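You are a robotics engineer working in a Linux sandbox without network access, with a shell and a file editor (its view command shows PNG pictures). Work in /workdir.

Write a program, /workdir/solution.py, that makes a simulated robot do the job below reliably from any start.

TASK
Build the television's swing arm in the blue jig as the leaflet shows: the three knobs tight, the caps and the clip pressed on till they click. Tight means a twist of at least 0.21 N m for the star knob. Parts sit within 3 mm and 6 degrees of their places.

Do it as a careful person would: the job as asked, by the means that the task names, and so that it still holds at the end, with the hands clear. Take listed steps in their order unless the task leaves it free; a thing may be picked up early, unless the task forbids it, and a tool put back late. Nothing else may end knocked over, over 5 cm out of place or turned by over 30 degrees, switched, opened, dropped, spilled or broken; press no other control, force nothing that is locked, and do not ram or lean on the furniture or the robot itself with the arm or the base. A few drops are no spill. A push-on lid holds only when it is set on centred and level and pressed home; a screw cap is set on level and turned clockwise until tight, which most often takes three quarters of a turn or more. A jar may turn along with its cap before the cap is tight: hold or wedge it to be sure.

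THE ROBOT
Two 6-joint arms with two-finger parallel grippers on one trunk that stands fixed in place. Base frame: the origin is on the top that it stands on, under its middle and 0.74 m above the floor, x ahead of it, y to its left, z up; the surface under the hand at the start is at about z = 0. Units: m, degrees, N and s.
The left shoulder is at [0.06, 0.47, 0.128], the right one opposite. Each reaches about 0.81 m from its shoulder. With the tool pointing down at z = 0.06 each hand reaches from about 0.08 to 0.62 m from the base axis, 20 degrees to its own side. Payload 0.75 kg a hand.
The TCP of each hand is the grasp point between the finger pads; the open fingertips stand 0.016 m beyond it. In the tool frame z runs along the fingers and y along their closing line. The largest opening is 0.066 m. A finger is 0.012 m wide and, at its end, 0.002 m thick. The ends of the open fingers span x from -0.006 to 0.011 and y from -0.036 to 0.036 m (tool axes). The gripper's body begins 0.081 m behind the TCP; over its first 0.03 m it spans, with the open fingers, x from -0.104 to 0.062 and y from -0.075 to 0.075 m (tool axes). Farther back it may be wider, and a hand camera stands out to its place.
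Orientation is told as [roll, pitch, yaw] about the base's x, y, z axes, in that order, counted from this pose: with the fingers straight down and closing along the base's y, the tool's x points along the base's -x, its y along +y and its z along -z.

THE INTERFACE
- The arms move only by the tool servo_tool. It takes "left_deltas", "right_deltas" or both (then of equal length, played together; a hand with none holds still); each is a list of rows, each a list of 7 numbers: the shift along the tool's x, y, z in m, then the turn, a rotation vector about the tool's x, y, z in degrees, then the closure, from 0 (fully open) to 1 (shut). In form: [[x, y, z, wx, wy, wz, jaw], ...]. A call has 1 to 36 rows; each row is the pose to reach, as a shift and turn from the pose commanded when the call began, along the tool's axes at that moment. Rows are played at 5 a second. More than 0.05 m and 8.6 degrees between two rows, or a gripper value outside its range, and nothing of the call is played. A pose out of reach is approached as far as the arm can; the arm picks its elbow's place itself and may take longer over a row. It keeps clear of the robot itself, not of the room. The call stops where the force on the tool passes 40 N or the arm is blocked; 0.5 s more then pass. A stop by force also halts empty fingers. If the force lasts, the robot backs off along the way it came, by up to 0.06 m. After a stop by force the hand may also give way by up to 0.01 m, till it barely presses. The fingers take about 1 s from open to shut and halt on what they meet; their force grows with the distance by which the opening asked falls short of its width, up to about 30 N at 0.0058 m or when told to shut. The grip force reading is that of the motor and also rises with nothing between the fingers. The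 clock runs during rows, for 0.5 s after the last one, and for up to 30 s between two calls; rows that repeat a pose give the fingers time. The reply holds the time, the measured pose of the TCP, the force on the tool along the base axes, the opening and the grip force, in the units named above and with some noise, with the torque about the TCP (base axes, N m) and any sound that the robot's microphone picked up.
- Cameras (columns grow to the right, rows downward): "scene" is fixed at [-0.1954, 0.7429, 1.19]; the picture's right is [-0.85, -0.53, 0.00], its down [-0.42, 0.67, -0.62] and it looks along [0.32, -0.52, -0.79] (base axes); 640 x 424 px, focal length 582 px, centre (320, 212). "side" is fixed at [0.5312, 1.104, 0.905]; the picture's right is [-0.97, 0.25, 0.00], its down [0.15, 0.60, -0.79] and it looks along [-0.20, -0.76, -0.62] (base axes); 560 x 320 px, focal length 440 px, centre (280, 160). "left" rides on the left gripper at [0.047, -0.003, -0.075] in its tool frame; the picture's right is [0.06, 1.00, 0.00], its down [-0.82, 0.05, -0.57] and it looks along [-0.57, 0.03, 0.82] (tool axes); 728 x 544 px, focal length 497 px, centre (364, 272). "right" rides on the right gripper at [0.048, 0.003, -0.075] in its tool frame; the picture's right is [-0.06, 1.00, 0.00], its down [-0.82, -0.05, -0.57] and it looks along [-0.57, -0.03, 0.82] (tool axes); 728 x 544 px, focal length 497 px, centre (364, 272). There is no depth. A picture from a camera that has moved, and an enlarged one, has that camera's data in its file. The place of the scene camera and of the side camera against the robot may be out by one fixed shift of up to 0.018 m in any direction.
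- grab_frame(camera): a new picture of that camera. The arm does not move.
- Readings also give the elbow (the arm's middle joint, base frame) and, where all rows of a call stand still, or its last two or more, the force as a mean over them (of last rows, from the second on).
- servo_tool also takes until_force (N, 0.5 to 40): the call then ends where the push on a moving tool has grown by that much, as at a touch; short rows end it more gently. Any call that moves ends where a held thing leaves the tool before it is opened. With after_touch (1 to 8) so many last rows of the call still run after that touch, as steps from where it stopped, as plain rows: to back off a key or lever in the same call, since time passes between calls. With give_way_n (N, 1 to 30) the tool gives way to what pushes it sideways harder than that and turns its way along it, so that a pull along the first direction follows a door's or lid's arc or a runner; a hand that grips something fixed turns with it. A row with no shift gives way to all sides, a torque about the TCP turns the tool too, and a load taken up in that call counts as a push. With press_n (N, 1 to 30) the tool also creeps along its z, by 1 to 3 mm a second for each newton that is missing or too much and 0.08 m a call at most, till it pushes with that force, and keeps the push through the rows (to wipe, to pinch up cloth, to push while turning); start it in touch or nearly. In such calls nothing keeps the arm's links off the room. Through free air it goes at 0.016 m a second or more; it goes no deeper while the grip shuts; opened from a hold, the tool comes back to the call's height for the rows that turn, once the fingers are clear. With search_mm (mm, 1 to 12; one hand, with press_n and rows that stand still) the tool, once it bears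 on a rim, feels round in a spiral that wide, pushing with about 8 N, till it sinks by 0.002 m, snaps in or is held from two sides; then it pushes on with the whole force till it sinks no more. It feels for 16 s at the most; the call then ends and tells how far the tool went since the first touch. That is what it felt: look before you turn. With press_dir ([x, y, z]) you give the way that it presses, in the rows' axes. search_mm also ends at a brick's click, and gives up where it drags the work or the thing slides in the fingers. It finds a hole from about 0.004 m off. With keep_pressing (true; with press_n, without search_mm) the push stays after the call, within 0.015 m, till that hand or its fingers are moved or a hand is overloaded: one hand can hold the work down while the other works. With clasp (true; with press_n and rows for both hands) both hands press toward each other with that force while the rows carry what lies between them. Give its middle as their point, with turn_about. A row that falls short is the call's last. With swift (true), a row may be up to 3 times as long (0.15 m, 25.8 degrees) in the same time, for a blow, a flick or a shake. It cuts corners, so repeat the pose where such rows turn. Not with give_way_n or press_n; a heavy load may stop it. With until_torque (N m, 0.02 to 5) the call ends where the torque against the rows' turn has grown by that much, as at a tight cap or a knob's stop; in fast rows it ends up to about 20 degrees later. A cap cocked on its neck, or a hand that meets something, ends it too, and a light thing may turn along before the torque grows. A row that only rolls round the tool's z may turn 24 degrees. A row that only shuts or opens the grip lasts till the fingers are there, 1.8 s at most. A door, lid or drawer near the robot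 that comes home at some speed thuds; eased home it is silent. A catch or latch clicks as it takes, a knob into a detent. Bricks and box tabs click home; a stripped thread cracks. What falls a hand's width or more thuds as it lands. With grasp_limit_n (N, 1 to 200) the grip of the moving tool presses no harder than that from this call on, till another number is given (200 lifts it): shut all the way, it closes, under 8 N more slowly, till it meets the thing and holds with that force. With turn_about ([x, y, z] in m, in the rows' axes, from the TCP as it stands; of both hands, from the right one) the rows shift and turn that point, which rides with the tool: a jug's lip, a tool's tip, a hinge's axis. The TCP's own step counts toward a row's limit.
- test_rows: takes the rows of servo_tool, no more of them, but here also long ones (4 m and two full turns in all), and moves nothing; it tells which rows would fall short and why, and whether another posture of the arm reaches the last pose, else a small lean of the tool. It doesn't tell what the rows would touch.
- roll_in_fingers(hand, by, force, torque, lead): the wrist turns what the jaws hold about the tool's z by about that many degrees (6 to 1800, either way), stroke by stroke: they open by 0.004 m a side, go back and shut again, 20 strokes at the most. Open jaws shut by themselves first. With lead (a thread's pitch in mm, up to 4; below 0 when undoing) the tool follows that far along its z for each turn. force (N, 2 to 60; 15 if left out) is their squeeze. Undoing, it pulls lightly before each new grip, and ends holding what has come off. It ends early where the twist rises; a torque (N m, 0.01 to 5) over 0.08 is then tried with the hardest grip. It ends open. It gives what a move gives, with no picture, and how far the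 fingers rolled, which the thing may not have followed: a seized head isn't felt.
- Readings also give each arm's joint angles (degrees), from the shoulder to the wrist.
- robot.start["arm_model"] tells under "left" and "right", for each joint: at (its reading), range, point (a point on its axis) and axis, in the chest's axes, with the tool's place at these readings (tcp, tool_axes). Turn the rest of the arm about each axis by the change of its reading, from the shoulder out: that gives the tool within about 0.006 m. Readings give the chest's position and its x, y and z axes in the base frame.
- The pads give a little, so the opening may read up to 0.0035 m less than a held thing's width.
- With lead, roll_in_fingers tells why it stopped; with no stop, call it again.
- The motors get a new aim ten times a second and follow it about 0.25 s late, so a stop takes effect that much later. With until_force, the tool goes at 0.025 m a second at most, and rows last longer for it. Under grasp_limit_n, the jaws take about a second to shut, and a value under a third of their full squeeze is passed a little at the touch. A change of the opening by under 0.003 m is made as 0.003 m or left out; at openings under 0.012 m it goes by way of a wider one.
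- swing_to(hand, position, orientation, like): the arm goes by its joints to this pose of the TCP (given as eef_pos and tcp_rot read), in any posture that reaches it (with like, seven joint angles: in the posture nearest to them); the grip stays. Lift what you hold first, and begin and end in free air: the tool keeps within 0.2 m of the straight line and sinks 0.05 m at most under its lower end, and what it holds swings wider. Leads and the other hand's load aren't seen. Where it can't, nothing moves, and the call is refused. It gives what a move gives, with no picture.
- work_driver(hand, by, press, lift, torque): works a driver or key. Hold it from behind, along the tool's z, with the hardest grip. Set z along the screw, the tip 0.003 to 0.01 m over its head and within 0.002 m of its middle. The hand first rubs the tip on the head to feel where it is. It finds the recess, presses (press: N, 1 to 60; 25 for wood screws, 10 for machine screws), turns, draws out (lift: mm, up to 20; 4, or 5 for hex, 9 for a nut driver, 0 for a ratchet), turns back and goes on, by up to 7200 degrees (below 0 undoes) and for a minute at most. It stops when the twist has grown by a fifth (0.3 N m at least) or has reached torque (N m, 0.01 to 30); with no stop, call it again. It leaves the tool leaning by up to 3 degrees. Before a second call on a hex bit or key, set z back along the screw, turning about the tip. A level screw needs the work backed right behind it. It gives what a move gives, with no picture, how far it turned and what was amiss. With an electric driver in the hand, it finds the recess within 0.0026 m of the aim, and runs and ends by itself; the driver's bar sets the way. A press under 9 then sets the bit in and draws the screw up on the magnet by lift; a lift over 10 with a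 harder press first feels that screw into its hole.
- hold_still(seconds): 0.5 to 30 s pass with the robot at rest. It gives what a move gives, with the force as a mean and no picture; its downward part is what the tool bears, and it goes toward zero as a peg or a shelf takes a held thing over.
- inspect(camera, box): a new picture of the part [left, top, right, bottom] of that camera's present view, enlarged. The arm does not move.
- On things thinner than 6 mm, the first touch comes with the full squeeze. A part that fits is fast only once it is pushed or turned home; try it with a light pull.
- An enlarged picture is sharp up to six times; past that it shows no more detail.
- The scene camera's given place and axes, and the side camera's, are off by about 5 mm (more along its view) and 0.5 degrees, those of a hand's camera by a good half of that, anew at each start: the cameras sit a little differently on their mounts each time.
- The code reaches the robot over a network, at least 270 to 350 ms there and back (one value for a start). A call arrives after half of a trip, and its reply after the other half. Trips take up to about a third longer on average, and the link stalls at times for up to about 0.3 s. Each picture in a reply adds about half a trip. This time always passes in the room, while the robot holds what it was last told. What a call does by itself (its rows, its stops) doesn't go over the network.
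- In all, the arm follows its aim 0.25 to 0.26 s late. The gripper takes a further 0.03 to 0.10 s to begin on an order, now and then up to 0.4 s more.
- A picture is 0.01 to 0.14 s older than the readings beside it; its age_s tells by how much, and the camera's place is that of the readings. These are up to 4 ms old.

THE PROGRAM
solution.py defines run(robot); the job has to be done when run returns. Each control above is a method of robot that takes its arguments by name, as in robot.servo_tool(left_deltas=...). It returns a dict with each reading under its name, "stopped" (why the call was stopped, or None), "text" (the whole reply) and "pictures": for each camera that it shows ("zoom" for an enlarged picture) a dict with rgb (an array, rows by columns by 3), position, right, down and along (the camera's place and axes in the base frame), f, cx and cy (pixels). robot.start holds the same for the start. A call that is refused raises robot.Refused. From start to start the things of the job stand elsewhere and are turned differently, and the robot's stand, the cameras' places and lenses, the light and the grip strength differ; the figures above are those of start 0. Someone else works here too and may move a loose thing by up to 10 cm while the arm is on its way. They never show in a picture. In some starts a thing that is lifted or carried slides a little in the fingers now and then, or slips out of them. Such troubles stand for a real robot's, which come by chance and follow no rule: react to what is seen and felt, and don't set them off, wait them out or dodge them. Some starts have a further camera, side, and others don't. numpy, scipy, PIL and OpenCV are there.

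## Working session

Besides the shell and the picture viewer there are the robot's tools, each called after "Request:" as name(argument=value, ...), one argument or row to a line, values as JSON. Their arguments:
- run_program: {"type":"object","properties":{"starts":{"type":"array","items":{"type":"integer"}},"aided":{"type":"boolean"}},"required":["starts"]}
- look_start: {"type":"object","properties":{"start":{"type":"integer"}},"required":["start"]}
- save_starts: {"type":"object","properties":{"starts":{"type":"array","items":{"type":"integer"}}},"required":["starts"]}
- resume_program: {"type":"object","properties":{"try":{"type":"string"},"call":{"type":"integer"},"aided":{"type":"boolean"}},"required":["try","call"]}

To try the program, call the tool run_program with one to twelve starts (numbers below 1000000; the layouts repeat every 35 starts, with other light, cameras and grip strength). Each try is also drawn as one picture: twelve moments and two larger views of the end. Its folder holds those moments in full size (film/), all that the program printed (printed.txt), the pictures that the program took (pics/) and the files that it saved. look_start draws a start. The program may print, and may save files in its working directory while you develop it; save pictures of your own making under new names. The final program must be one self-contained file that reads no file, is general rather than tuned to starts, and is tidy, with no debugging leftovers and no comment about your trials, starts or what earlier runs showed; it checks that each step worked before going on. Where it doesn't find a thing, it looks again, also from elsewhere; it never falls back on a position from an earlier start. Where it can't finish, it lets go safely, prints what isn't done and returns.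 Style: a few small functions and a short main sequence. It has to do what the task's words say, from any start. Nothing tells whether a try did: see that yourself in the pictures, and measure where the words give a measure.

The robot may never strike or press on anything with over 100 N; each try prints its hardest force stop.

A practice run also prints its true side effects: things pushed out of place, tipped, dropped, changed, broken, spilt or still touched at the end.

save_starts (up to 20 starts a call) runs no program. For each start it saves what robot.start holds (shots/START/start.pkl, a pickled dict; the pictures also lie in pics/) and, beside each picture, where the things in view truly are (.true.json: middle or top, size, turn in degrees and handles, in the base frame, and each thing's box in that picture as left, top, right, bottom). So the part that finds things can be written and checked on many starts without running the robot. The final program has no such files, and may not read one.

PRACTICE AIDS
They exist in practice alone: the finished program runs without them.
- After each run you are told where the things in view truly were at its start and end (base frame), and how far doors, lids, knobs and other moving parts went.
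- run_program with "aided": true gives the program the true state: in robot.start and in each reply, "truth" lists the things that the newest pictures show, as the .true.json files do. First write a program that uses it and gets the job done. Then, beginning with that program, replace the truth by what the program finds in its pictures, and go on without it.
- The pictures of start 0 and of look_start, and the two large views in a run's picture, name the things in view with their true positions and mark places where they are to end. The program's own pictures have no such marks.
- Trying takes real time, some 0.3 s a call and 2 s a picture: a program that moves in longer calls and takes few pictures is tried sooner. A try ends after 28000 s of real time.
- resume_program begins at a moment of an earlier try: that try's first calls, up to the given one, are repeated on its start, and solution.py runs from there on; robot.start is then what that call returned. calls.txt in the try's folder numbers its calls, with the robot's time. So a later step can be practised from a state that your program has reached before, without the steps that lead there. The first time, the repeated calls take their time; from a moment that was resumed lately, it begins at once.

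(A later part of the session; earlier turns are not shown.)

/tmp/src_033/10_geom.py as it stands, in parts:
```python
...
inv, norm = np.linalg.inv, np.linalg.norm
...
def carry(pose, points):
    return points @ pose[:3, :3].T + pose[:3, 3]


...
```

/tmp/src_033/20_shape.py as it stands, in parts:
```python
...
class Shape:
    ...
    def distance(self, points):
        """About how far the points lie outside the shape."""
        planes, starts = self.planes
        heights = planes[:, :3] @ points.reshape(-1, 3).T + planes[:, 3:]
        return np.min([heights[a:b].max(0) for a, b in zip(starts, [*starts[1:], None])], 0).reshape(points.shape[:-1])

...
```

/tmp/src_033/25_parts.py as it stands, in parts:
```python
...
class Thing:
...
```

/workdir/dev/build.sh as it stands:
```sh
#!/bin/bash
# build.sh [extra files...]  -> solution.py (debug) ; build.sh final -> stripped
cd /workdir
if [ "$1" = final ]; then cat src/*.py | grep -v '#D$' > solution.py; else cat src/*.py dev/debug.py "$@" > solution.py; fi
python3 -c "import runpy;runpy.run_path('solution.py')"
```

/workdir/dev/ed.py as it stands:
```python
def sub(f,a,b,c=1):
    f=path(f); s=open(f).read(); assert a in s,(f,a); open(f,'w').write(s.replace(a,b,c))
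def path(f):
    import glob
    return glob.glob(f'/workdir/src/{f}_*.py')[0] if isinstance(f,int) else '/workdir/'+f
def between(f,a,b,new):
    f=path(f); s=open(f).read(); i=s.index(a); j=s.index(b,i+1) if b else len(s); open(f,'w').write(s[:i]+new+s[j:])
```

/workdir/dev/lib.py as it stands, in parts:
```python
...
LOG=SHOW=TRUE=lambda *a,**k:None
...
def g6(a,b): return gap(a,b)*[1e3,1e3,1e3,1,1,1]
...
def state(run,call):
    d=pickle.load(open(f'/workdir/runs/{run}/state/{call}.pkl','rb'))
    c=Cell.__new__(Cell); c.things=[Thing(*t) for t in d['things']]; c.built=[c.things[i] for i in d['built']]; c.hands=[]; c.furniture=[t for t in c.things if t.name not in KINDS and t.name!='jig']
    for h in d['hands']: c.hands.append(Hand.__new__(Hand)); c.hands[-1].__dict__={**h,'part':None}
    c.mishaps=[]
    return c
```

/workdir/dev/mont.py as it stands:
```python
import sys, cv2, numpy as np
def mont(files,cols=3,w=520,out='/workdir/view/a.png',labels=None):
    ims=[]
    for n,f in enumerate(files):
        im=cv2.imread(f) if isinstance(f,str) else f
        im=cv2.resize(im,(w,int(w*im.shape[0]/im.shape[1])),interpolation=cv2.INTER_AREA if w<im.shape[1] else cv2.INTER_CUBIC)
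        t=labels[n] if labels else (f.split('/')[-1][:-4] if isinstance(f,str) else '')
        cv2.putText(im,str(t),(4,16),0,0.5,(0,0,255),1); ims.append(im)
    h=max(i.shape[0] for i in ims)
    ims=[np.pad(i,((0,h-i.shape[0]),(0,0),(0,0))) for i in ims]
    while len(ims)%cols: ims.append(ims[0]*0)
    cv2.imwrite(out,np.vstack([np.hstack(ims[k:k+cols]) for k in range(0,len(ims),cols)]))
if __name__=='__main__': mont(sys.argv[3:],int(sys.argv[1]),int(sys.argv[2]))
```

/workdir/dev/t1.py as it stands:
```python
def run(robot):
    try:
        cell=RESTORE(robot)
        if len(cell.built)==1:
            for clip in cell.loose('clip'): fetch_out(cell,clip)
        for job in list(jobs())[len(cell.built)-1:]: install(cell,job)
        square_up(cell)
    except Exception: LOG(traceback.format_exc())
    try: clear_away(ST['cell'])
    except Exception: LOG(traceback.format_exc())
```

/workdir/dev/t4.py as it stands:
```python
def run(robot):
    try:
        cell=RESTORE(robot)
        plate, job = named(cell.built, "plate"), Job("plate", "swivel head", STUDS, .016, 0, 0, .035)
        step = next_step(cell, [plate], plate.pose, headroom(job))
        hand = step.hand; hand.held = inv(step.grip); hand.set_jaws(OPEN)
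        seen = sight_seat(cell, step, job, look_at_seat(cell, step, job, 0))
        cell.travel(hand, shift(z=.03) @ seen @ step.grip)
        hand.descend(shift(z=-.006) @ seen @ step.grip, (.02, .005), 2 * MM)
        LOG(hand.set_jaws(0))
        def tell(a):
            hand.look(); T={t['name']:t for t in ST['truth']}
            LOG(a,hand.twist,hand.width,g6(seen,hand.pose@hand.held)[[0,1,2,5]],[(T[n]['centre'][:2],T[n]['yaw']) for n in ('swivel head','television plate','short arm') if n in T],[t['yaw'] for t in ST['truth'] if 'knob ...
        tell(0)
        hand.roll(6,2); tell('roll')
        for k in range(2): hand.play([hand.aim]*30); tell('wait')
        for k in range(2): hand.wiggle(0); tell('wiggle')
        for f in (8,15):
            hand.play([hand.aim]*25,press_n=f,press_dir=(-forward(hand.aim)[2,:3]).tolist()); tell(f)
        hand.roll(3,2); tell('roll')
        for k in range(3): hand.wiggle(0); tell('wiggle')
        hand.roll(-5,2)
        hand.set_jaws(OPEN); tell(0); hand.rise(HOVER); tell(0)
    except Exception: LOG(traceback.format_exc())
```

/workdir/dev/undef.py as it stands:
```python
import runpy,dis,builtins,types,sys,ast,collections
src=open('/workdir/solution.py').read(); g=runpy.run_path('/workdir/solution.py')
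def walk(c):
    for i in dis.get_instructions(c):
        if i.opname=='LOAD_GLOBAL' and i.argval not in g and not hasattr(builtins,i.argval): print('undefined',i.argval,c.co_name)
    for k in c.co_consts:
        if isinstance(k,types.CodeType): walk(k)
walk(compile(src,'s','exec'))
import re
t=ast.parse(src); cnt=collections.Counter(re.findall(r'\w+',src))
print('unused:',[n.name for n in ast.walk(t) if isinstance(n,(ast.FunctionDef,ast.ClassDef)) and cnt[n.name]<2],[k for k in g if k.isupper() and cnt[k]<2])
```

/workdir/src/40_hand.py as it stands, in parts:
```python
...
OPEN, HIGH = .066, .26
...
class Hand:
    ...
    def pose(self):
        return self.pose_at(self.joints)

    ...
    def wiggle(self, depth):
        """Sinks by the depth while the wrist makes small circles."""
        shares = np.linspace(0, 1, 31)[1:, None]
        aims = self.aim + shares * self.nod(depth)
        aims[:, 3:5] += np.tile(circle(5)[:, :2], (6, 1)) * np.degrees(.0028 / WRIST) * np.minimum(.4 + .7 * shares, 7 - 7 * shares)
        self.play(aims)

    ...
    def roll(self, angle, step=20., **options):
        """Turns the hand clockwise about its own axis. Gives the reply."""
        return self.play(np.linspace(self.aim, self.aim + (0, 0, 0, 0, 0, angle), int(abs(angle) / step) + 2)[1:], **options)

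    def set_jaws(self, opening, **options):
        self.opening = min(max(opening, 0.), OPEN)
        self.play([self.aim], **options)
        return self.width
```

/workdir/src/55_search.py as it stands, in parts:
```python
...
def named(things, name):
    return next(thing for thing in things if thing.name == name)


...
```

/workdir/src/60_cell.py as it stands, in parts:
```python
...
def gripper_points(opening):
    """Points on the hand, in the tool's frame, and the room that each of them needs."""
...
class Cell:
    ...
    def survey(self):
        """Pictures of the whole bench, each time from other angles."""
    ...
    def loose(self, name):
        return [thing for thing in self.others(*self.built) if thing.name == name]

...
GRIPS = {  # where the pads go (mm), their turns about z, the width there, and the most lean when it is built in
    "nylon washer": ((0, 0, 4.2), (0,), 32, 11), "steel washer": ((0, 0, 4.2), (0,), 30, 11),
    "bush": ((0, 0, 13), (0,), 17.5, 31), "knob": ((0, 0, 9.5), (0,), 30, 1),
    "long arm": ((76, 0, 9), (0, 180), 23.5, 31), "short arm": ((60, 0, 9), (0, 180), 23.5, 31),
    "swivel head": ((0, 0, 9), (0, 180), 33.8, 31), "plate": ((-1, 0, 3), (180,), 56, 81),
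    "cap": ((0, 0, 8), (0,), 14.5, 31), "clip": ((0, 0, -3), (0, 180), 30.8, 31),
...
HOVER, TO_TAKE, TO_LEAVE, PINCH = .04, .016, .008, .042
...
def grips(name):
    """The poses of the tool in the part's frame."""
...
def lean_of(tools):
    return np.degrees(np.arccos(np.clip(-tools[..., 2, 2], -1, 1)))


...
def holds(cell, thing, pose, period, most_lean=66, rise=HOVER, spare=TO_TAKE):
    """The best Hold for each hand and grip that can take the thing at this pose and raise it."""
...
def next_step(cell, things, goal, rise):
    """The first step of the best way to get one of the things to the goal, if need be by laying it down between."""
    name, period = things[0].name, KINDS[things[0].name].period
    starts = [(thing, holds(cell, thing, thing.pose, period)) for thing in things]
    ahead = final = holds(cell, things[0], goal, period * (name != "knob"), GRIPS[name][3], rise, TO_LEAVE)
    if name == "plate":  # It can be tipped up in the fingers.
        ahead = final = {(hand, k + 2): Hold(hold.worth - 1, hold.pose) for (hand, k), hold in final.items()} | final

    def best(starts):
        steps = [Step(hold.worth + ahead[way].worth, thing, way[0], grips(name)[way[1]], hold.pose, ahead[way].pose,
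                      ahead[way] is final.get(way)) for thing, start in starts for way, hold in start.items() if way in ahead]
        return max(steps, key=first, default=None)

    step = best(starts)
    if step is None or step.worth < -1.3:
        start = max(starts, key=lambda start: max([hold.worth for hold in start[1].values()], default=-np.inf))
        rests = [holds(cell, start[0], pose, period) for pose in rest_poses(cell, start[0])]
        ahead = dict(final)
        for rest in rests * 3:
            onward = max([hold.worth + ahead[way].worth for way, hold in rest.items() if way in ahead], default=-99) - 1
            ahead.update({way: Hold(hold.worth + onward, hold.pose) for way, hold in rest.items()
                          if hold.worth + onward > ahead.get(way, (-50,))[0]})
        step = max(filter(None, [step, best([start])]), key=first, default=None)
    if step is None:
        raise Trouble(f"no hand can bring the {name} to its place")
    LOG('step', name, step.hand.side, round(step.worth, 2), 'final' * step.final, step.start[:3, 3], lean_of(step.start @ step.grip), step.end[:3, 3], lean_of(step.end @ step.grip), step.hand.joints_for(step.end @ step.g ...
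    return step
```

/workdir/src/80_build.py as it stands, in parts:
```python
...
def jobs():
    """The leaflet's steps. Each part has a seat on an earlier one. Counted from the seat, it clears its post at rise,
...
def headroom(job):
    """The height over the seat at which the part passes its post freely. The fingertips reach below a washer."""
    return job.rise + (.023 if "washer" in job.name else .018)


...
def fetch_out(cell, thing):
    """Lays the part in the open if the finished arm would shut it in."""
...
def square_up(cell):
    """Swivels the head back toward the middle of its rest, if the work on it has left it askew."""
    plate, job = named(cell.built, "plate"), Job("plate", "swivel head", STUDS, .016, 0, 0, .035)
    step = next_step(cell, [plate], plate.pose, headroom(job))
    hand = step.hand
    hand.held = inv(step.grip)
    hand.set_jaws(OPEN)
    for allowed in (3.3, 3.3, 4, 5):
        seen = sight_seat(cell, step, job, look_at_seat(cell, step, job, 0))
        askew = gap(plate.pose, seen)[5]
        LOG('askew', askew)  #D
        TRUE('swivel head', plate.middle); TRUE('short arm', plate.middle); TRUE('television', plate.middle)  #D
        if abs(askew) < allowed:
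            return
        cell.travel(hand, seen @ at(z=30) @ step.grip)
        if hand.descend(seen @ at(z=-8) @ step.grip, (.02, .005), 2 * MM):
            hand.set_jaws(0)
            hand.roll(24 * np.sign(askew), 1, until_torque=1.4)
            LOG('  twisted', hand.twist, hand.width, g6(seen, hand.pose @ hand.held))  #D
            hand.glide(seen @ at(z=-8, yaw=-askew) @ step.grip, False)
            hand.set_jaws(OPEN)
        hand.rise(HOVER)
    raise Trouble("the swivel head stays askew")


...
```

```bash
cd /workdir; for d in runs/03[13]_start*; do echo -n "${d: -2} "; for n in "short arm" "swivel head" "television plate"; do grep "TRUE $n" $d/log.txt | grep ERR | tail -1 | sed -E 's/.*\] (-[0-9.]+) tilt.*ERR/\1/' | tr '\n' ' '; done; grep -E "TRUE star knob" $d/log.txt | grep ERR | sed -E 's/.*ERR//' | sed -n '1p;$p' | tr '\n' ' '; grep -E "step knob .* final" $d/log.txt | tail -1 | awk '{print $5}'; done | tr -s ' '
```

```text
t0 -65.0 [-0.2 0.6 1.2] -140.0 [-1.7 -0.8 1.6] -140.0 [0.6 1.8 0.5] [0.5 1.3 0.5] [-0.4 -0. 0.5] right
11 -65.0 [0.6 2.4 1.2] -138.0 [0.1 0. 1.6] -137.0 [3.5 0.6 0.5] [1.9 0.1 0.5] [1.4 1.8 0.5] right
14 -64.0 [-1.4 -0.5 1.2] -142.0 [-0.7 -1.8 1.6] -141.0 [ 0.7 -0.3 0.5] [-0.3 -0.7 0.5] [-0.4 -1. 0.5] left
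16 -64.0 [ 0.8 -0.4 1.2] -140.0 [0.3 1.2 0.6] -141.0 [0.6 1.9 0.5] [-0.6 0.3 0.5] [-1.4 -1. 0.5] right
21 -64.0 [-0.4 1.9 1.2] -139.0 [-0.2 3.5 0.6] -142.0 [1. 6.2 0.5] [-0.1 3.6 0.5] [-0.8 3.2 0.5] right
24 -64.0 [-1.6 4.4 1.2] -139.0 [1. 5.1 0.6] -137.0 [2.3 3.6 0.5] [-0.2 3.1 0.5] [-0.7 3.8 0.5] left
25 -65.0 [0.7 4.1 1.2] -138.0 [1. 2.7 0.6] -135.0 [4.2 2.4 0.5] [1.9 1.8 0.5] [-0.7 4.5 0.5] left
28 -64.0 [-1.5 -0.9 1.2] -139.0 [-2.7 -2.2 1.6] -140.0 [-0.4 -0.7 0.5] [-1.6 -0.2 0.5] [-1.5 -1.4 0.5] right
30 -64.0 [0.4 3.4 1.2] -138.0 [-1.3 0. 2.6] -139.0 [2. 2.7 0.5] [1.4 1.1 0.5] [-0.9 1.7 0.5] right
32 -64.0 [0.6 0. 1.3] -140.0 [ 0.2 -0.3 0.6] -143.0 [0.5 4.3 0.5] [0. 0.8 0.5] [1.5 0.5 0.5] left
33 -64.0 [ 0.5 -0.1 1.2] -141.0 [-1.1 -1.5 1.6] -143.0 [1.2 1.1 0.5] [ 1.1 -0.4 0.5] [0.2 0.3 0.5] left
t6 -64.0 [-3.6 2.4 1.2] -138.0 [-0.9 1.1 0.6] -140.0 [0.4 2.6 0.5] [-1.3 0.1 0.5] [-0.7 1.9 0.5] right
38 -64.0 [-2.1 0.9 1.2] -139.0 [-1.3 -1.5 1.6] -139.0 [1.1 1. 0.5] [-0.4 -1.4 1.5] [-0.1 0.4 0.5] right
39 -63.0 [-0.8 3.3 1.2] -139.0 [-1.3 1.9 0.6] -139.0 [-0. 2.5 0.5] [-0.2 1. 0.5] [-1. 3.7 0.5] right
40 -63.0 [-1. 4.5 1.2] -139.0 [-0.6 3.1 0.6] [0.1 2.2 0.5] [-2.3 2.9 0.5] right
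42 -64.0 [-0.9 1.7 1.2] -140.0 [0.7 1.4 0.6] -140.0 [2. 1.9 0.5] [ 0.4 -0.5 0.5] [1. 1.2 0.5] right
45 -64.0 [-0.6 -0.5 1.2] -139.0 [ 0.1 -0.8 0.6] -139.0 [ 1.5 -0.3 0.5] [-0.5 -1.7 0.5] [-1.6 -2. 0.5] right
47 -64.0 [-0.9 -0.2 1.2] -139.0 [-0.3 -0.5 0.6] -139.0 [2. 1. 0.5] [-0.6 -1.5 0.5] [-1.1 -0.8 0.5] right
48 -64.0 [1.5 4.1 1.2] -138.0 [0.6 3.7 0.6] -139.0 [2.7 5.5 0.5] [2.4 3.8 0.5] [1. 4.4 0.5] right
50 -64.0 [ 1.4 -3. 1.2] -141.0 [ 1.4 -2.3 0.6] -140.0 [ 1.9 -0.9 0.5] [-0.5 -3.2 0.5] [ 1.6 -1.4 0.5] right
52 -64.0 [0.6 1.9 1.2] -140.0 [-1. 0.5 2.6] -139.0 [2.3 3.2 0.5] [0.3 0.6 0.5] [0.3 2.3 0.5] right
61 -63.0 [-1.6 -2.1 1.2] -139.0 [-1.8 -3.5 1.6] -140.0 [-0.5 -1. 0.5] [-1.8 -2.4 0.5] [-0.6 -1.6 0.5] right
66 -64.0 [-1.1 0.1 1.2] -139.0 [0.5 0.7 0.6] -140.0 [1.8 1.3 0.5] [-0.5 0.8 0.5] [-1.3 0.5 0.5] right
69 -63.0 [ 0.3 -0.4 1.2] -140.0 [-0. 0.3 0.6] -140.0 [4.3 1.8 0.5] [-0.4 -0.7 0.5] [-0.8 -1. 0.5] right
```

```bash
cd /workdir/dev; cat > /tmp/e.py <<'E'
from ed import *
sub(80,'(3.3, 3.3, 4, 5)','(3, 3.5, 5.5)')
between(80,'            hand.roll(24 * np.sign','            hand.set_jaws(OPEN)\n        hand.rise','''            hand.roll(6 * np.sign(askew), 2)
            LOG('  twisted', hand.twist, hand.width, g6(seen, hand.pose @ hand.held))  #D
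            hand.wiggle(0)
''')
sub(60,'''    ahead = final = holds(cell, things[0], goal, period * (name != "knob"), GRIPS[name][3], rise, TO_LEAVE)''',
'''    ahead = final = holds(cell, things[0], goal, {"knob": 0, "cap": 180}.get(name, period), GRIPS[name][3], rise, TO_LEAVE)''')
E
PYTHONPATH=. python3 /tmp/e.py; cat > p13.py <<'E'
import lib
from lib import *
lib.LOG=lambda *a:None
for d in sorted(glob.glob('/workdir/runs/0[23]*_start*')):
    run=d.split('/')[-1]
    if not os.path.exists(d+'/survey.pkl') or not glob.glob(d+'/state/*.pkl'): continue
    c=lib.state(run,min(int(f[:-4]) for f in os.listdir(f'{d}/state'))); out=[]
    fut=[c.built[0]]; J=list(jobs())
    for job in J: fut.append(Thing(job.name,named(fut,job.base).pose@job.seat))
    for n in (17,18):
        c.things=c.furniture+fut[:n]
        H=holds(c,fut[n],fut[n].pose,180,31,headroom(J[n-1]),TO_LEAVE); r=[]
        for h in c.hands:
            b=max([(v.worth,k,v.pose) for (g,k),v in H.items() if g is h],default=None,key=first)
            if b: tool=b[2]@grips('cap')[b[1]]; W=carry(tool,gripper_points(.0145)[0]); r.append((b[0],f"{h.side[0]}{b[0]:.1f} l{lean_of(tool):.0f} d{fut[16].distance(W)[W[:,2]>.15].min()*1e3:.0f}"))
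        out.append(r)
    if min(max([w for w,_ in r],default=-9) for r in out)<-1.2: print(run,[[s for _,s in r] for r in out],flush=True)
E
python3 p13.py
```

```text
024_start11 [['r-1.6 l10 d3'], ['l-0.7 l25 d9', 'r-1.6 l5 d2']]
024_start13 [['r-1.2 l15 d5'], ['l-0.8 l30 d10', 'r-1.3 l10 d3']]
024_start17 [['r-1.3 l10 d3'], ['l-0.6 l25 d9', 'r-1.3 l10 d3']]
024_start19 [['r-1.3 l10 d3'], ['l-1.0 l30 d10', 'r-1.4 l10 d3']]
024_start26 [['r-1.3 l10 d3'], ['l-1.5 l30 d10', 'r-1.3 l10 d3']]
024_start9 [['r-1.3 l15 d5'], ['l-0.9 l30 d10', 'r-1.3 l10 d3']]
025_start10 [['r-1.3 l10 d3'], ['l-1.3 l30 d10', 'r-1.3 l10 d3']]
025_start2 [['r-1.3 l15 d5'], ['l-0.9 l30 d10', 'r-1.3 l10 d3']]
025_start29 [['r-1.3 l10 d3'], ['l-0.8 l25 d9', 'r-1.5 l10 d3']]
025_start4 [['r-1.3 l10 d3'], ['l-0.7 l25 d9', 'r-1.3 l10 d3']]
029_start8 [['r-1.3 l10 d3'], ['l-0.8 l30 d10', 'r-1.4 l10 d3']]
031_start11 [['r-1.6 l10 d3'], ['l-0.7 l25 d9', 'r-1.6 l5 d2']]
031_start30 [['r-1.3 l10 d3'], ['l-0.8 l30 d10', 'r-1.3 l10 d3']]
032_start37 [['r-1.3 l15 d5'], ['l-0.9 l30 d10', 'r-1.3 l10 d3']]
033_start39 [['r-1.3 l10 d3'], ['l-0.8 l25 d9', 'r-1.3 l10 d3']]
033_start45 [['r-1.3 l10 d3'], ['l-1.3 l30 d10', 'r-1.3 l10 d3']]
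033_start48 [['r-1.2 l15 d5'], ['l-0.8 l30 d10', 'r-1.3 l10 d3']]
033_start52 [['r-1.3 l10 d3'], ['l-0.6 l25 d9', 'r-1.3 l10 d3']]
033_start61 [['r-1.3 l10 d3'], ['l-1.6 l30 d10', 'r-1.3 l10 d3']]
```

```bash
cd /workdir/dev; python3 - <<'E'
import lib
from lib import *
lib.LOG=lambda *a:print(*a)
lib.take=lambda c,s:(print('take',s.hand.side),setattr(s.hand,'part',s.thing),setattr(s.hand,'held',inv(s.grip)))
lib.lay_down=lambda c,h,e:print('lay',g6(np.eye(4),e))
for run in ('033_start48','033_start47'):
    c=lib.state(run,min(int(f[:-4]) for f in os.listdir(f'/workdir/runs/{run}/state'))); n=len(c.things); fetch_out(c,c.loose('clip')[0]); print(run,n,len(c.things))
E
cd ..; dev/build.sh dev/t1.py; python3 dev/undef.py
```

```text
step clip right -0.72 final [ 0.4493 -0.0131  0.0067] 9.745434814041182 [ 0.4493 -0.0131  0.0067] 9.745434814041182 [53.6862 56.8561 38.6542 -9.8452 78.7985 61.7033]
take right
let go clip -0.06376398198272447
lay [170.     -0.2     7.6   -69.282  69.282  69.282]
033_start48 27 27
033_start47 27 27
unused: ['__getattr__'] []
```

```bash
cd /workdir && ls && ls runs | tail -5 && wc -l src/* solution.py && cat dev/build.sh && cat dev/t1.py && ls dev/ABORT dev/resume.txt 2>&1
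```

```text
dev
pics
runs
shots
solution.py
src
start0
view
036_start61
037_start61
038_start61
039_start61
040_start61
   104 src/10_geom.py
   134 src/20_shape.py
   155 src/25_parts.py
   165 src/30_vision.py
   235 src/40_hand.py
    86 src/50_calibrate.py
   169 src/55_search.py
   246 src/60_cell.py
   134 src/70_handle.py
   350 src/80_build.py
  1845 solution.py
  3623 total
#!/bin/bash
# build.sh [extra files...]  -> solution.py (debug) ; build.sh final -> stripped
cd /workdir
if [ "$1" = final ]; then cat src/*.py | grep -v '#D$' > solution.py; else cat src/*.py dev/debug.py "$@" > solution.py; fi
python3 -c "import runpy;runpy.run_path('solution.py')"
def run(robot):
    try:
        cell=RESTORE(robot)
        if len(cell.built)==1:
            for clip in cell.loose('clip'): fetch_out(cell,clip)
        for job in list(jobs())[len(cell.built)-1:]: install(cell,job)
        square_up(cell)
    except Exception: LOG(traceback.format_exc())
    try: clear_away(ST['cell'])
    except Exception: LOG(traceback.format_exc())
ls: cannot access 'dev/ABORT': No such file or directory
dev/resume.txt
```

```bash
cd /workdir && cat src/80_build.py
```

```text
# ---------------------------------------------------------------- building

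Job = collections.namedtuple("Job", "name base seat rise edge proud scope", defaults=[.06])
LINKS, SNAPPING = ("long arm", "short arm", "swivel head"), ("cap", "clip")
TIGHT = .36  # The twist as read, with the wrist's friction in it.


def jobs():
    """The leaflet's steps. Each part has a seat on an earlier one. Counted from the seat, it clears its post at rise,
    meets the close fit at edge, and stands proud until it is fastened. What lies within scope shows where the seat is."""
    for base, link in zip(("jig", *LINKS), LINKS):
        seat = NEXT_SEAT.get(base, FIRST_SEAT)
        names, levels = ("nylon washer", "bush", link, "steel washer", "knob"), np.cumsum([0, WASHER, FLANGE, LINK, WASHER])
        for name, level, edge, proud in zip(names, levels, (30, 30, 27, POST, POST), (0, 0, 0, 0, 7.5)):
            yield Job(name, base, seat @ at(z=level), *np.array([POST - level, edge - level, proud]) * MM)
    yield Job("plate", "swivel head", STUDS, .016, .016, 0)
    for y in (STUD_GAP, -STUD_GAP):
        yield Job("cap", "swivel head", STUDS @ at(0, y, TAB + 2), .009, .009, .003, .036)
    yield Job("clip", "long arm", CLIP_SEAT, .013, .013, .003, .075)


def headroom(job):
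    """The height over the seat at which the part passes its post freely. The fingertips reach below a washer."""
    return job.rise + (.023 if "washer" in job.name else .018)


def look_at_seat(cell, step, job, attempt):
    """A picture from where the seat shows well, above and beside the hand's pose there. Each attempt has its own place."""
    hand, places = step.hand, []
    rings = ((.006, job.rise), (.012, job.rise), (.05 if job.scope > .07 else .018, 0))
    marks = carry(step.end, np.concatenate([circle(12) * radius + UP * height for radius, height in rings]))
    for x, y in itertools.product(range(-80, 81, 20), (-33, -18, 0, 18, 33)):
        pose, halfway = (step.end @ at(x * k, y * k, headroom(job) / MM) @ inv(hand.held) for k in (1, .5))
        screens = [Thing(job.name, pose @ hand.held)] * bool(hand.part) + cell.built
        ease = min(hand.leeway(pose) / 4, cell.clearance(hand, pose) / .004, cell.clearance(hand, halfway) / .004, 1)
        places.append((pose, screened(hand.preview(pose), screens).shows(marks).mean() + ease - np.hypot(x, y) / 250))
    LOG('vantage', [(*(inv(step.end) @ p @ hand.held / MM)[:2, 3].round().astype(int).tolist(), round(float(s), 2)) for p, s in sorted(places, key=second)[::-1][attempt:attempt + 1]])  #D
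    cell.travel(hand, hand.nearest(leading(places, attempt + 1)[-1]))
    return cell.look(hand, step.thing)


def sight_seat(cell, step, job, view):
    """Where the picture shows the seat to be, going by its base and by what has been put on that."""
    work, parts = Shape(), cell.built[cell.built.index(named(cell.built, job.base)):] + [step.thing] * (not step.hand.part)
    for thing in parts:
        work.join(thing.shape, thing.pose)
    work.crop(step.end[:3, 3], job.scope)
    move, score = best_fit([screened(view, cell.others(*parts))], work, np.eye(4), (2, 2, .3, .3, .3, 1.5), shift(*step.end[:3, 3]))
    SHOW('work' if step.hand.part else 'stack', view, [(work, move)], score, g6(step.end, move @ step.end))  #D
    return move @ step.end if score > .3 else step.end


def check_grip(cell, step):
    """Makes sure that the part has not slid too far in the fingers to be brought to its seat."""
    hand, tool = step.hand, step.end @ inv(step.hand.held)
    leeway, room = min(hand.leeway(tool), hand.leeway(shift(z=.03) @ tool)), cell.clearance(hand, shift(z=.005) @ tool)
    LOG('  tool', leeway, lean_of(tool), room)  #D
    if leeway < -3.5 or room < -.003 - cell.leniency or lean_of(tool) > GRIPS[step.thing.name][3] + 10:
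        raise Trouble(f"the {step.thing.name} sits askew in the fingers")


def tip_up(cell, step):
    """Tips the plate up in the fingers against the end of the head, if the wrist needs that to reach."""
    hand = step.hand
    tipped = PAD @ turn(y=min(lean_of(step.end @ inv(hand.held)) - 17, 20)) @ inv(PAD) @ hand.held
    now, then = (hand.leeway(step.end @ at(z=34) @ inv(held)) for held in (hand.held, tipped))
    if now < min(10, then - 4):
        LOG('tip up', now, then)  #D
        cell.travel(hand, step.end @ at(28, 0, 22) @ inv(tipped))
        for out in (-4, 12):
            hand.glide(step.end @ at(out, 0, 22) @ inv(tipped), out > 0)
        hand.held = tipped


def line_up(cell, step, job, attempt):
    """Brings the part over its post by a look from beside it, and wiggles it on. Gives the seat's pose as seen."""
    hand, spare = step.hand, headroom(job) - job.edge - 2 * MM
    if job.name == "plate":
        tip_up(cell, step)
    check_grip(cell, step)
    view = look_at_seat(cell, step, job, attempt)
    if not sight_held(hand, view):
        raise Trouble(f"the {job.name} does not show in the fingers")
    check_grip(cell, step)
    seat = sight_seat(cell, step, job, view)
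    if not hand.descend(shift(z=job.edge + MM) @ seat @ inv(hand.held), (spare, spare / 2 + .002, .005), MM):
        raise Trouble(f"the {job.name} is held up above its post")
    hand.wiggle(gap(seat, step.thing.pose)[2] - job.edge + .005)
    LOG('wiggled', g6(seat, step.thing.pose) - (0, 0, job.edge / MM, 0, 0, 0))  #D
    return seat


def is_over(thing, job, seat):
    """Whether the part is about in line with its post."""
    beside, tilt = norm(gap(seat, thing.pose)[:2]), lean_of(thing.pose @ DOWN)
    return beside < (.0022 if job.name == "clip" else .004) and tilt < (35 if "washer" in job.name else 18)


def is_on(thing, job, seat):
    """Whether the part is at least half way down the close fit."""
    return is_over(thing, job, seat) and gap(seat, thing.pose)[2] < (job.edge + job.proud + MM) / 2


def feel_down(hand, job, seat, stalled):
    """Lets the part sink along its post, feeling for the way if it has caught. Light parts tip under a firm push."""
    height, search = gap(seat, hand.part.pose)[2], {"search_mm": 4}
    if job.name in NEXT_SEAT:
        hand.lower(height + .003, 10)
        hand.press(22, **search if stalled or height > job.edge - .0015 else {})
    elif height > job.proud + MM:
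        hand.press(2, min(2 + (height - job.proud) / .004, 7), **search if stalled else {})
    LOG('down', 'search' * bool(stalled), g6(seat, hand.part.pose))  #D


def set_on(cell, step, job, seat):
    """Gets the held part so far down its post that it will drop home. Gives the seat's pose as last seen."""
    hand, thing = step.hand, step.thing
    for attempt in range(4):
        if not is_on(thing, job, seat):
            seat = line_up(cell, step, job, attempt)
        heights, stalls = [gap(seat, thing.pose)[2]], [False]
        while len(heights) < 6:
            feel_down(hand, job, seat, stalls[-1])
            sight_held(hand, cell.look(hand, thing))
            LOG('DOWN', job.name, g6(seat, thing.pose))  #D
            heights.append(gap(seat, thing.pose)[2])
            stalls.append(heights[-2] - heights[-1] < .002)
            drops = stalls[-1] and is_on(thing, job, seat) and job.name not in LINKS
            if drops or all(stalls[-2:]) or heights[-1] < job.proud + .005 or not is_over(thing, job, seat):
                break
        if is_on(thing, job, seat):
            return seat
        hand.wiggle(min(heights[-1] - job.edge, 0) - .003)
    raise Trouble(f"the {job.name} does not go on")


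def screw_down(hand, seat):
    """Turns the knob down in strokes that end on a lobe's pitch. Tells whether it has come tight."""
    hand.part = None
    for stroke in range(14):
        hand.set_jaws(opening_for("knob", .014))
        hand.roll(-60 * ((hand.aim[5] + 160) // 60), 23)
        if not stroke or gap(seat, hand.pose @ TIP)[2] < .0025:
            hand.glide(shift(z=.012) @ hand.pose)
        hand.dip(seat[2, 3] + TIP[2, 3] + max(.007, .012 - stroke * MM))
        if hand.set_jaws(0) < .022:
            break
        if hand.roll(155 - hand.aim[5], until_torque=.25)["stopped"]:
            for _ in range(10):
                hand.roll(3, 2)
                LOG('  twist', hand.twist, hand.joints[5])  #D
                if hand.twist > TIGHT:
                    hand.roll(-2)
                    return True
        LOG('  stroke', hand.twist, g6(seat, hand.pose @ at(z=15.5))[:3], hand.width)  #D
    return False


def mount(cell, step, job, seat):
    """Gets the part onto its seat, screws it down if it is a knob, and lets go. Tells whether all that seemed to work."""
    hand, thing = step.hand, step.thing
    try:
        if not hand.part:
            cell.travel(hand, thing.pose @ step.grip @ shift(z=-HOVER))
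            seize(hand, thing, step.grip)
        seat = set_on(cell, step, job, seat)
        worked = job.name != "knob" or screw_down(hand, seat)
    except Lost:
        LOG('slipped', g6(seat, thing.pose))  #D
        if norm(gap(seat, thing.pose)[:2]) > .015:
            raise
        worked = False
    leave(hand, thing)
    return worked


def sight_left(cell, step, job):
    """Looks, if need be from several places, how the part lies that was let go at its post.
    Gives the seat's pose as seen, and whether the part is down on it."""
    thing, near, sightings = step.thing, Shape().join(step.thing.shape).crop(0, .06), []
    slack = (.7, .7, 2, 3, 3, 15 if job.name == "knob" else 2)
    thing.move_to(step.end)
    for attempt in range(3):
        view = look_at_seat(cell, step, job, attempt)
        seat = sight_seat(cell, step, job, view)
        guesses = [shift(z=job.edge * share) @ seat for share in (0, .5, 1)]
        fits = [best_fit([screened(view, cell.others(thing))], near, guess, slack, guess) for guess in guesses]
        pose, score = max(fits, key=lambda fit: fit[1] - 8 * abs(gap(seat, fit[0])[2]))
        SHOW('sits', view, [(thing.shape, pose)], score, g6(seat, pose), [round(float(f[1]), 2) for f in fits])  #D
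        TRUE(thing.name, thing.middle, carry(step.end, thing.shape.middle))  #D
        down = gap(seat, pose)[2] < .005 + job.proud * (job.name in SNAPPING) and lean_of(pose @ DOWN) < 12
        sightings += [(score + down, pose, seat, down)] * bool(score > .45)
        if score > .45 and down:
            break
    if not sightings:
        raise Lost(thing)
    _, pose, seat, down = max(sightings, key=first)
    thing.move_to(pose)
    return seat, down


def press_on(cell, hand, thing, force):
    """Presses on the part with the shut fingers."""
    top, hand.opening = shift(*thing.pose[:3, 3] + UP * .018), 0
    tools = [top @ turn(z=yaw) @ turn(y=lean) @ DOWN @ inv(TIP) for yaw in range(0, 360, 10) for lean in range(-30, 31, 5)]
    hold = best_tool(cell, hand, thing, [(tool, -norm(gap(hand.pose, tool)) / 400 - lean_of(tool) / 30) for tool in tools], 0)
    if not hold:
        raise Trouble(f"the {hand.side} hand cannot press on the {thing.name}")
    cell.travel(hand, shift(z=.03) @ hold.pose)
    if hand.descend(hold.pose, (.014, .004)):
        hand.press(force, 3)
    LOG('snaps', cell.heard("snap"), lean_of(hold.pose), g6(thing.pose, hand.pose @ TIP @ DOWN))  #D
    hand.rise(HOVER)


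def press_home(cell, hand, thing):
    """Presses the part on till it clicks, and any earlier cap that may have popped off. Tells whether they all hold."""
    for force, part in itertools.product((21, 27, 30), [thing] + [cap for cap in cell.built if cap.name == "cap"]):
        if cell.heard("snap", "click") <= cell.heard("pop") and (part is thing or cell.heard("pop")):
            press_on(cell, hand, part, force)
    return cell.heard("snap", "click") > cell.heard("pop")


def build_in(cell, step, job):
    """Mounts the part if it is held, and goes back to it until it is seen to be home."""
    thing, seat = step.thing, step.end
    for attempt in range(3):
        worked = (attempt or step.hand.part) and mount(cell, step, job, seat)
        if not worked and "washer" in job.name:  # It looks much like the face that it lies on, so the bench has to tell.
            if cell.find_again(thing):
                raise Trouble(f"the {job.name} has fallen off its post")
            cell.things.append(thing)
        seat, down = sight_left(cell, step, job)
        if down and (press_home(cell, step.hand, thing) if job.name in SNAPPING else worked or job.name != "knob"):
            thing.move_to(levelled(thing.pose, step.end) if job.name == "knob" else step.end)
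            cell.built.append(thing)
            SAVE(cell)  #D
            return
    raise Trouble(f"the {job.name} does not go home")


def advance(cell, job):
    """Makes one move toward the job: frees a hand, looks for the part, lays it down for a new grip or builds it in."""
    for hand in cell.hands:
        if hand.part:
            let_go(cell, hand)
    goal, things = named(cell.built, job.base).pose @ job.seat, cell.loose(job.name)
    there = [thing for thing in things if norm(gap(goal, thing.pose)[:3] * (1, 1, .3)) < .015]
    if not things or len(cell.mishaps) == 4 and not there:
        cell.take_stock(cell.survey())
        raise Trouble(f"no {job.name} is in sight")
    for plate in cell.loose("plate"):
        if plate.pose[2, 0] > .3 and all(plate.touches(thing) for thing in things):
            return turn_over(cell, plate)
    step = next_step(cell, there or things, goal, headroom(job))
    step.hand.held = inv(step.grip)
    if not (there and step.final):
        take(cell, step)
    if step.final:
        build_in(cell, step, job)
    else:
        lay_down(cell, step.hand, step.end)


def install(cell, job):
    """Works at the job until its part is built in, shunning the poses at which something has gone wrong."""
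    count, lost, cell.mishaps = len(cell.built), None, []
    for hand in cell.hands:
        hand.sounds = ""
    for _ in range(24):
        try:
            if lost:
                cell.find_again(lost)
            lost = None
            advance(cell, job)
        except Trouble as trouble:
            LOG('TROUBLE', trouble)  #D
            lost = trouble.thing if isinstance(trouble, Lost) else lost
            cell.mishaps.append(max(cell.hands, key=lambda hand: hand.away).pose)
            if len(cell.mishaps) > 8:
                raise
        if len(cell.built) > count:
            return
    raise Trouble(f"the {job.name} does not get to its place")


def fetch_out(cell, thing):
    """Lays the part in the open if the finished arm would shut it in."""
    later, planned = copy.copy(cell), list(cell.built)
    for job in jobs():
        planned.append(Thing(job.name, named(planned, job.base).pose @ job.seat))
    later.things = cell.furniture + planned
    if not holds(later, thing, thing.pose, KINDS[thing.name].period):
        later.things += cell.things
        try:
            step = next_step(cell, [thing], thing.pose, HOVER)
            take(cell, step)
            let_go(later, step.hand)
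        except Trouble:
            clear_away(cell)
            cell.find_again(thing)


def square_up(cell):
    """Swivels the head back toward the middle of its rest, if the work on it has left it askew."""
    plate, job = named(cell.built, "plate"), Job("plate", "swivel head", STUDS, .016, 0, 0, .035)
    step = next_step(cell, [plate], plate.pose, headroom(job))
    hand = step.hand
    hand.held = inv(step.grip)
    hand.set_jaws(OPEN)
    for allowed in (3, 3.5, 5.5):
        seen = sight_seat(cell, step, job, look_at_seat(cell, step, job, 0))
        askew = gap(plate.pose, seen)[5]
        LOG('askew', askew)  #D
        TRUE('swivel head', plate.middle); TRUE('short arm', plate.middle); TRUE('television', plate.middle)  #D
        if abs(askew) < allowed:
            return
        cell.travel(hand, seen @ at(z=30) @ step.grip)
        if hand.descend(seen @ at(z=-8) @ step.grip, (.02, .005), 2 * MM):
            hand.set_jaws(0)
            hand.roll(6 * np.sign(askew), 2)
            LOG('  twisted', hand.twist, hand.width, g6(seen, hand.pose @ hand.held))  #D
            hand.wiggle(0)
            hand.set_jaws(OPEN)
        hand.rise(HOVER)
    raise Trouble("the swivel head stays askew")


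def clear_away(cell):
    """Lays down whatever is still held and takes both hands away from the work."""
    for hand in cell.hands * 3:
        with contextlib.suppress(Trouble):
            if hand.part:
                let_go(cell, hand)
            cell.park(hand)


def run(robot):
    cell, todo = Cell(robot), list(jobs())
    try:
        cell.get_bearings()
        for clip in cell.loose("clip"):
            fetch_out(cell, clip)
        while todo:
            install(cell, todo[0])
            todo.pop(0)
        square_up(cell)
    except Trouble as trouble:
        print(f"Stopped because {trouble}. Not done:", *(job.name + "," for job in todo), "squaring the head.")
    clear_away(cell)
```

```bash
cd /workdir && cat dev/debug.py && cat dev/resume.txt && dev/build.sh dev/t1.py && python3 dev/undef.py; df -h /workdir | tail -1
```

```text
import os, pickle, time, traceback
cv2.setNumThreads(1)
np.set_printoptions(suppress=True,linewidth=250,precision=3)
ST=dict(calls=0,clock=0,last=None,n=0)
def g6(a,b): return (gap(a,b)*[1e3,1e3,1e3,1,1,1]).round(1)
def LOG(*a):
    with open('log.txt','a') as f: print(f"[{ST['calls']} {ST['clock']:.0f}s]",*[round(float(x),4) if isinstance(x,(float,np.floating)) else x for x in a],file=f)
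def draw(view,items,crop=True,size=None,pad=15):
    pts=[view.trace(view.lines(s,T),T)[0] for s,T in items]; allp=np.concatenate(pts+[np.zeros((0,2))]); H,W=view.rgb.shape[:2]
    x0,y0,w,h=0,0,W,H
    if crop and len(allp):
        c=(allp.min(0)+allp.max(0))/2; e=(allp.max(0)-allp.min(0))+2*pad; w=max(e[0],e[1]*4/3); h=w*3/4; x0,y0=c[0]-w/2,c[1]-h/2
    k=(size or 728)/w
    im=cv2.warpAffine(np.ascontiguousarray(view.rgb[...,::-1]),np.array([[k,0,-x0*k],[0,k,-y0*k]]),(int(w*k+.5),int(h*k+.5)),flags=cv2.INTER_CUBIC)
    im=(255*(im/255.)**.8).astype(np.uint8)
    for p,col in zip(pts,[(0,255,0),(255,0,255),(255,255,0),(0,255,255)]*9):
        for u,v in p: cv2.circle(im,(int((u-x0)*k*16),int((v-y0)*k*16)),10,col,-1,cv2.LINE_AA,4)
    return im
def SHOW(tag,view,items,*a):
    os.makedirs('dbg',exist_ok=True); ST['n']+=1; name=f"{ST['calls']:03d}{'abcdefghij'[ST['n']%10]}_{tag}"
    cv2.imwrite(f"dbg/{name}.jpg",draw(view,items,True,600,30),[1,92]); LOG(name[3:],*a)
    pickle.dump(dict(png=cv2.imencode('.png',view.rgb)[1],pose=view.pose,f=view.f,centre=view.centre,cast=view.hand.cast,width=view.hand.width,tool=view.hand.pose,
        screens=[(t.name,t.pose) for t in view.screens],items=[(next((k for k,v in SHAPES.items() if v is s),None),T) for s,T in items],built=[(t.name,t.pose) for t in ST['cell'].built] if 'cell' in ST else []),open(f"dbg/{name}.pkl",'wb'))
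class Spy:
    def __init__(s,r): s.r=r; s.start=r.start; s.Refused=r.Refused
    def __getattr__(s,name):
        def call(**k):
            if os.path.exists('/workdir/dev/ABORT'): raise SystemError('aborted')
            ST['calls']+=1; ST['n']=-1; r=getattr(s.r,name)(**k); ST['clock']=r.get('clock',ST['clock']); ST['last']=r
            if r.get('truth'): ST['truth']=r['truth']
            with open('replies.txt','a') as f: print(ST['calls'],name,{a:(len(b) if 'deltas' in a else b) for a,b in k.items()},r['text'].replace('\n',' | '),file=f)
            if r.get('stopped') and 'changed by as much' not in r['stopped']: LOG('STOPPED',r['stopped'].replace('; the commanded pose is now the measured one',''))
            for l in r['text'].split('\n'):
                if any(w in l for w in('sound','click','thud','crack','heard')): LOG('SOUND',l)
            return r
        return call
def SURVEYED(cell,views):
    out={h.side:dict(mount=h.mount,views=[(cv2.imencode('.png',v.rgb)[1],v.joints) for v in views if v.hand is h]) for h in cell.hands}
    pickle.dump((out,cell.hands[0].robot.start.get('truth')),open('survey.pkl','wb')); LOG([h.flaws.round(1) for h in cell.hands],g6(np.eye(4),cell.built[0].pose)); SAVE(cell)
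def SAVE(cell):
    ST['cell']=cell; os.makedirs('state',exist_ok=True); ix=lambda t:cell.things.index(t) if t else None
    pickle.dump(dict(hands=[{**h.__dict__,'robot':None,'first_view':dict(h.first_view.__dict__,rgb=None),'part':ix(h.part)} for h in cell.hands],things=[(t.name,t.pose) for t in cell.things],built=[ix(t) for t in cell.built]),open(f"state/{ST['calls']}.pkl",'wb')); LOG('SAVED',len(cell.built)-1,'built')
def RESTORE(robot):
    robot=Spy(robot)
    if robot.start.get('clock',1)==0: c=ST['cell']=Cell(robot); c.get_bearings(); return c
    run,call=open('/workdir/dev/resume.txt').read().split(); d=pickle.load(open(f'/workdir/runs/{run}/state/{call}.pkl','rb')); ST['calls']=int(call)
    c=Cell.__new__(Cell); c.things=[Thing(*t) for t in d['things']]; c.built=[c.things[i] for i in d['built']]; c.hands=[]; c.mishaps=[]; c.surveys=1; c.furniture=[t for t in c.things if t.name not in KINDS and t.name!='jig']
    for h in d['hands']:
        c.hands.append(Hand.__new__(Hand)); c.hands[-1].__dict__={'sounds':'',**h,'robot':robot,'part':None if h['part'] is None else c.things[h['part']]}; v=c.hands[-1].first_view=View.__new__(View); v.__dict__=dict(h.get('first_view',dict(f=497,centre=np.array([363.5,271.5]))),rgb=np.zeros((544,728,3),np.uint8))
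    ST['cell']=c; return c
def TRUE(name,near,want=None):
    ts=[t for t in ST.get('truth',[]) if name in t['name']]
    if ts: t=min(ts,key=lambda t:norm(t['centre']-near)); LOG('  TRUE',t['name'],t['centre'],t['yaw'],'tilt',t['tilt'],t['foot_top_z'],'' if want is None else f"ERR {((t['centre']-want)*1e3).round(1)}")
def KEEP(cell,views):
    os.makedirs('views',exist_ok=True)
    pickle.dump(dict(views=[dict(png=cv2.imencode('.png',v.rgb)[1],pose=v.pose,f=v.f,centre=v.centre,cast=v.hand.cast,width=v.hand.width,screens=[('fingers',v.screens[0].pose)]) for v in views],
        things=[(t.name,t.pose) for t in cell.things],built=[cell.things.index(t) for t in cell.built],truth=ST.get('truth')),open(f"views/{ST['calls']}.pkl",'wb'))
033_start61 918
unused: ['__getattr__'] []
/dev/vda        252G   11G   71G  13% /
```

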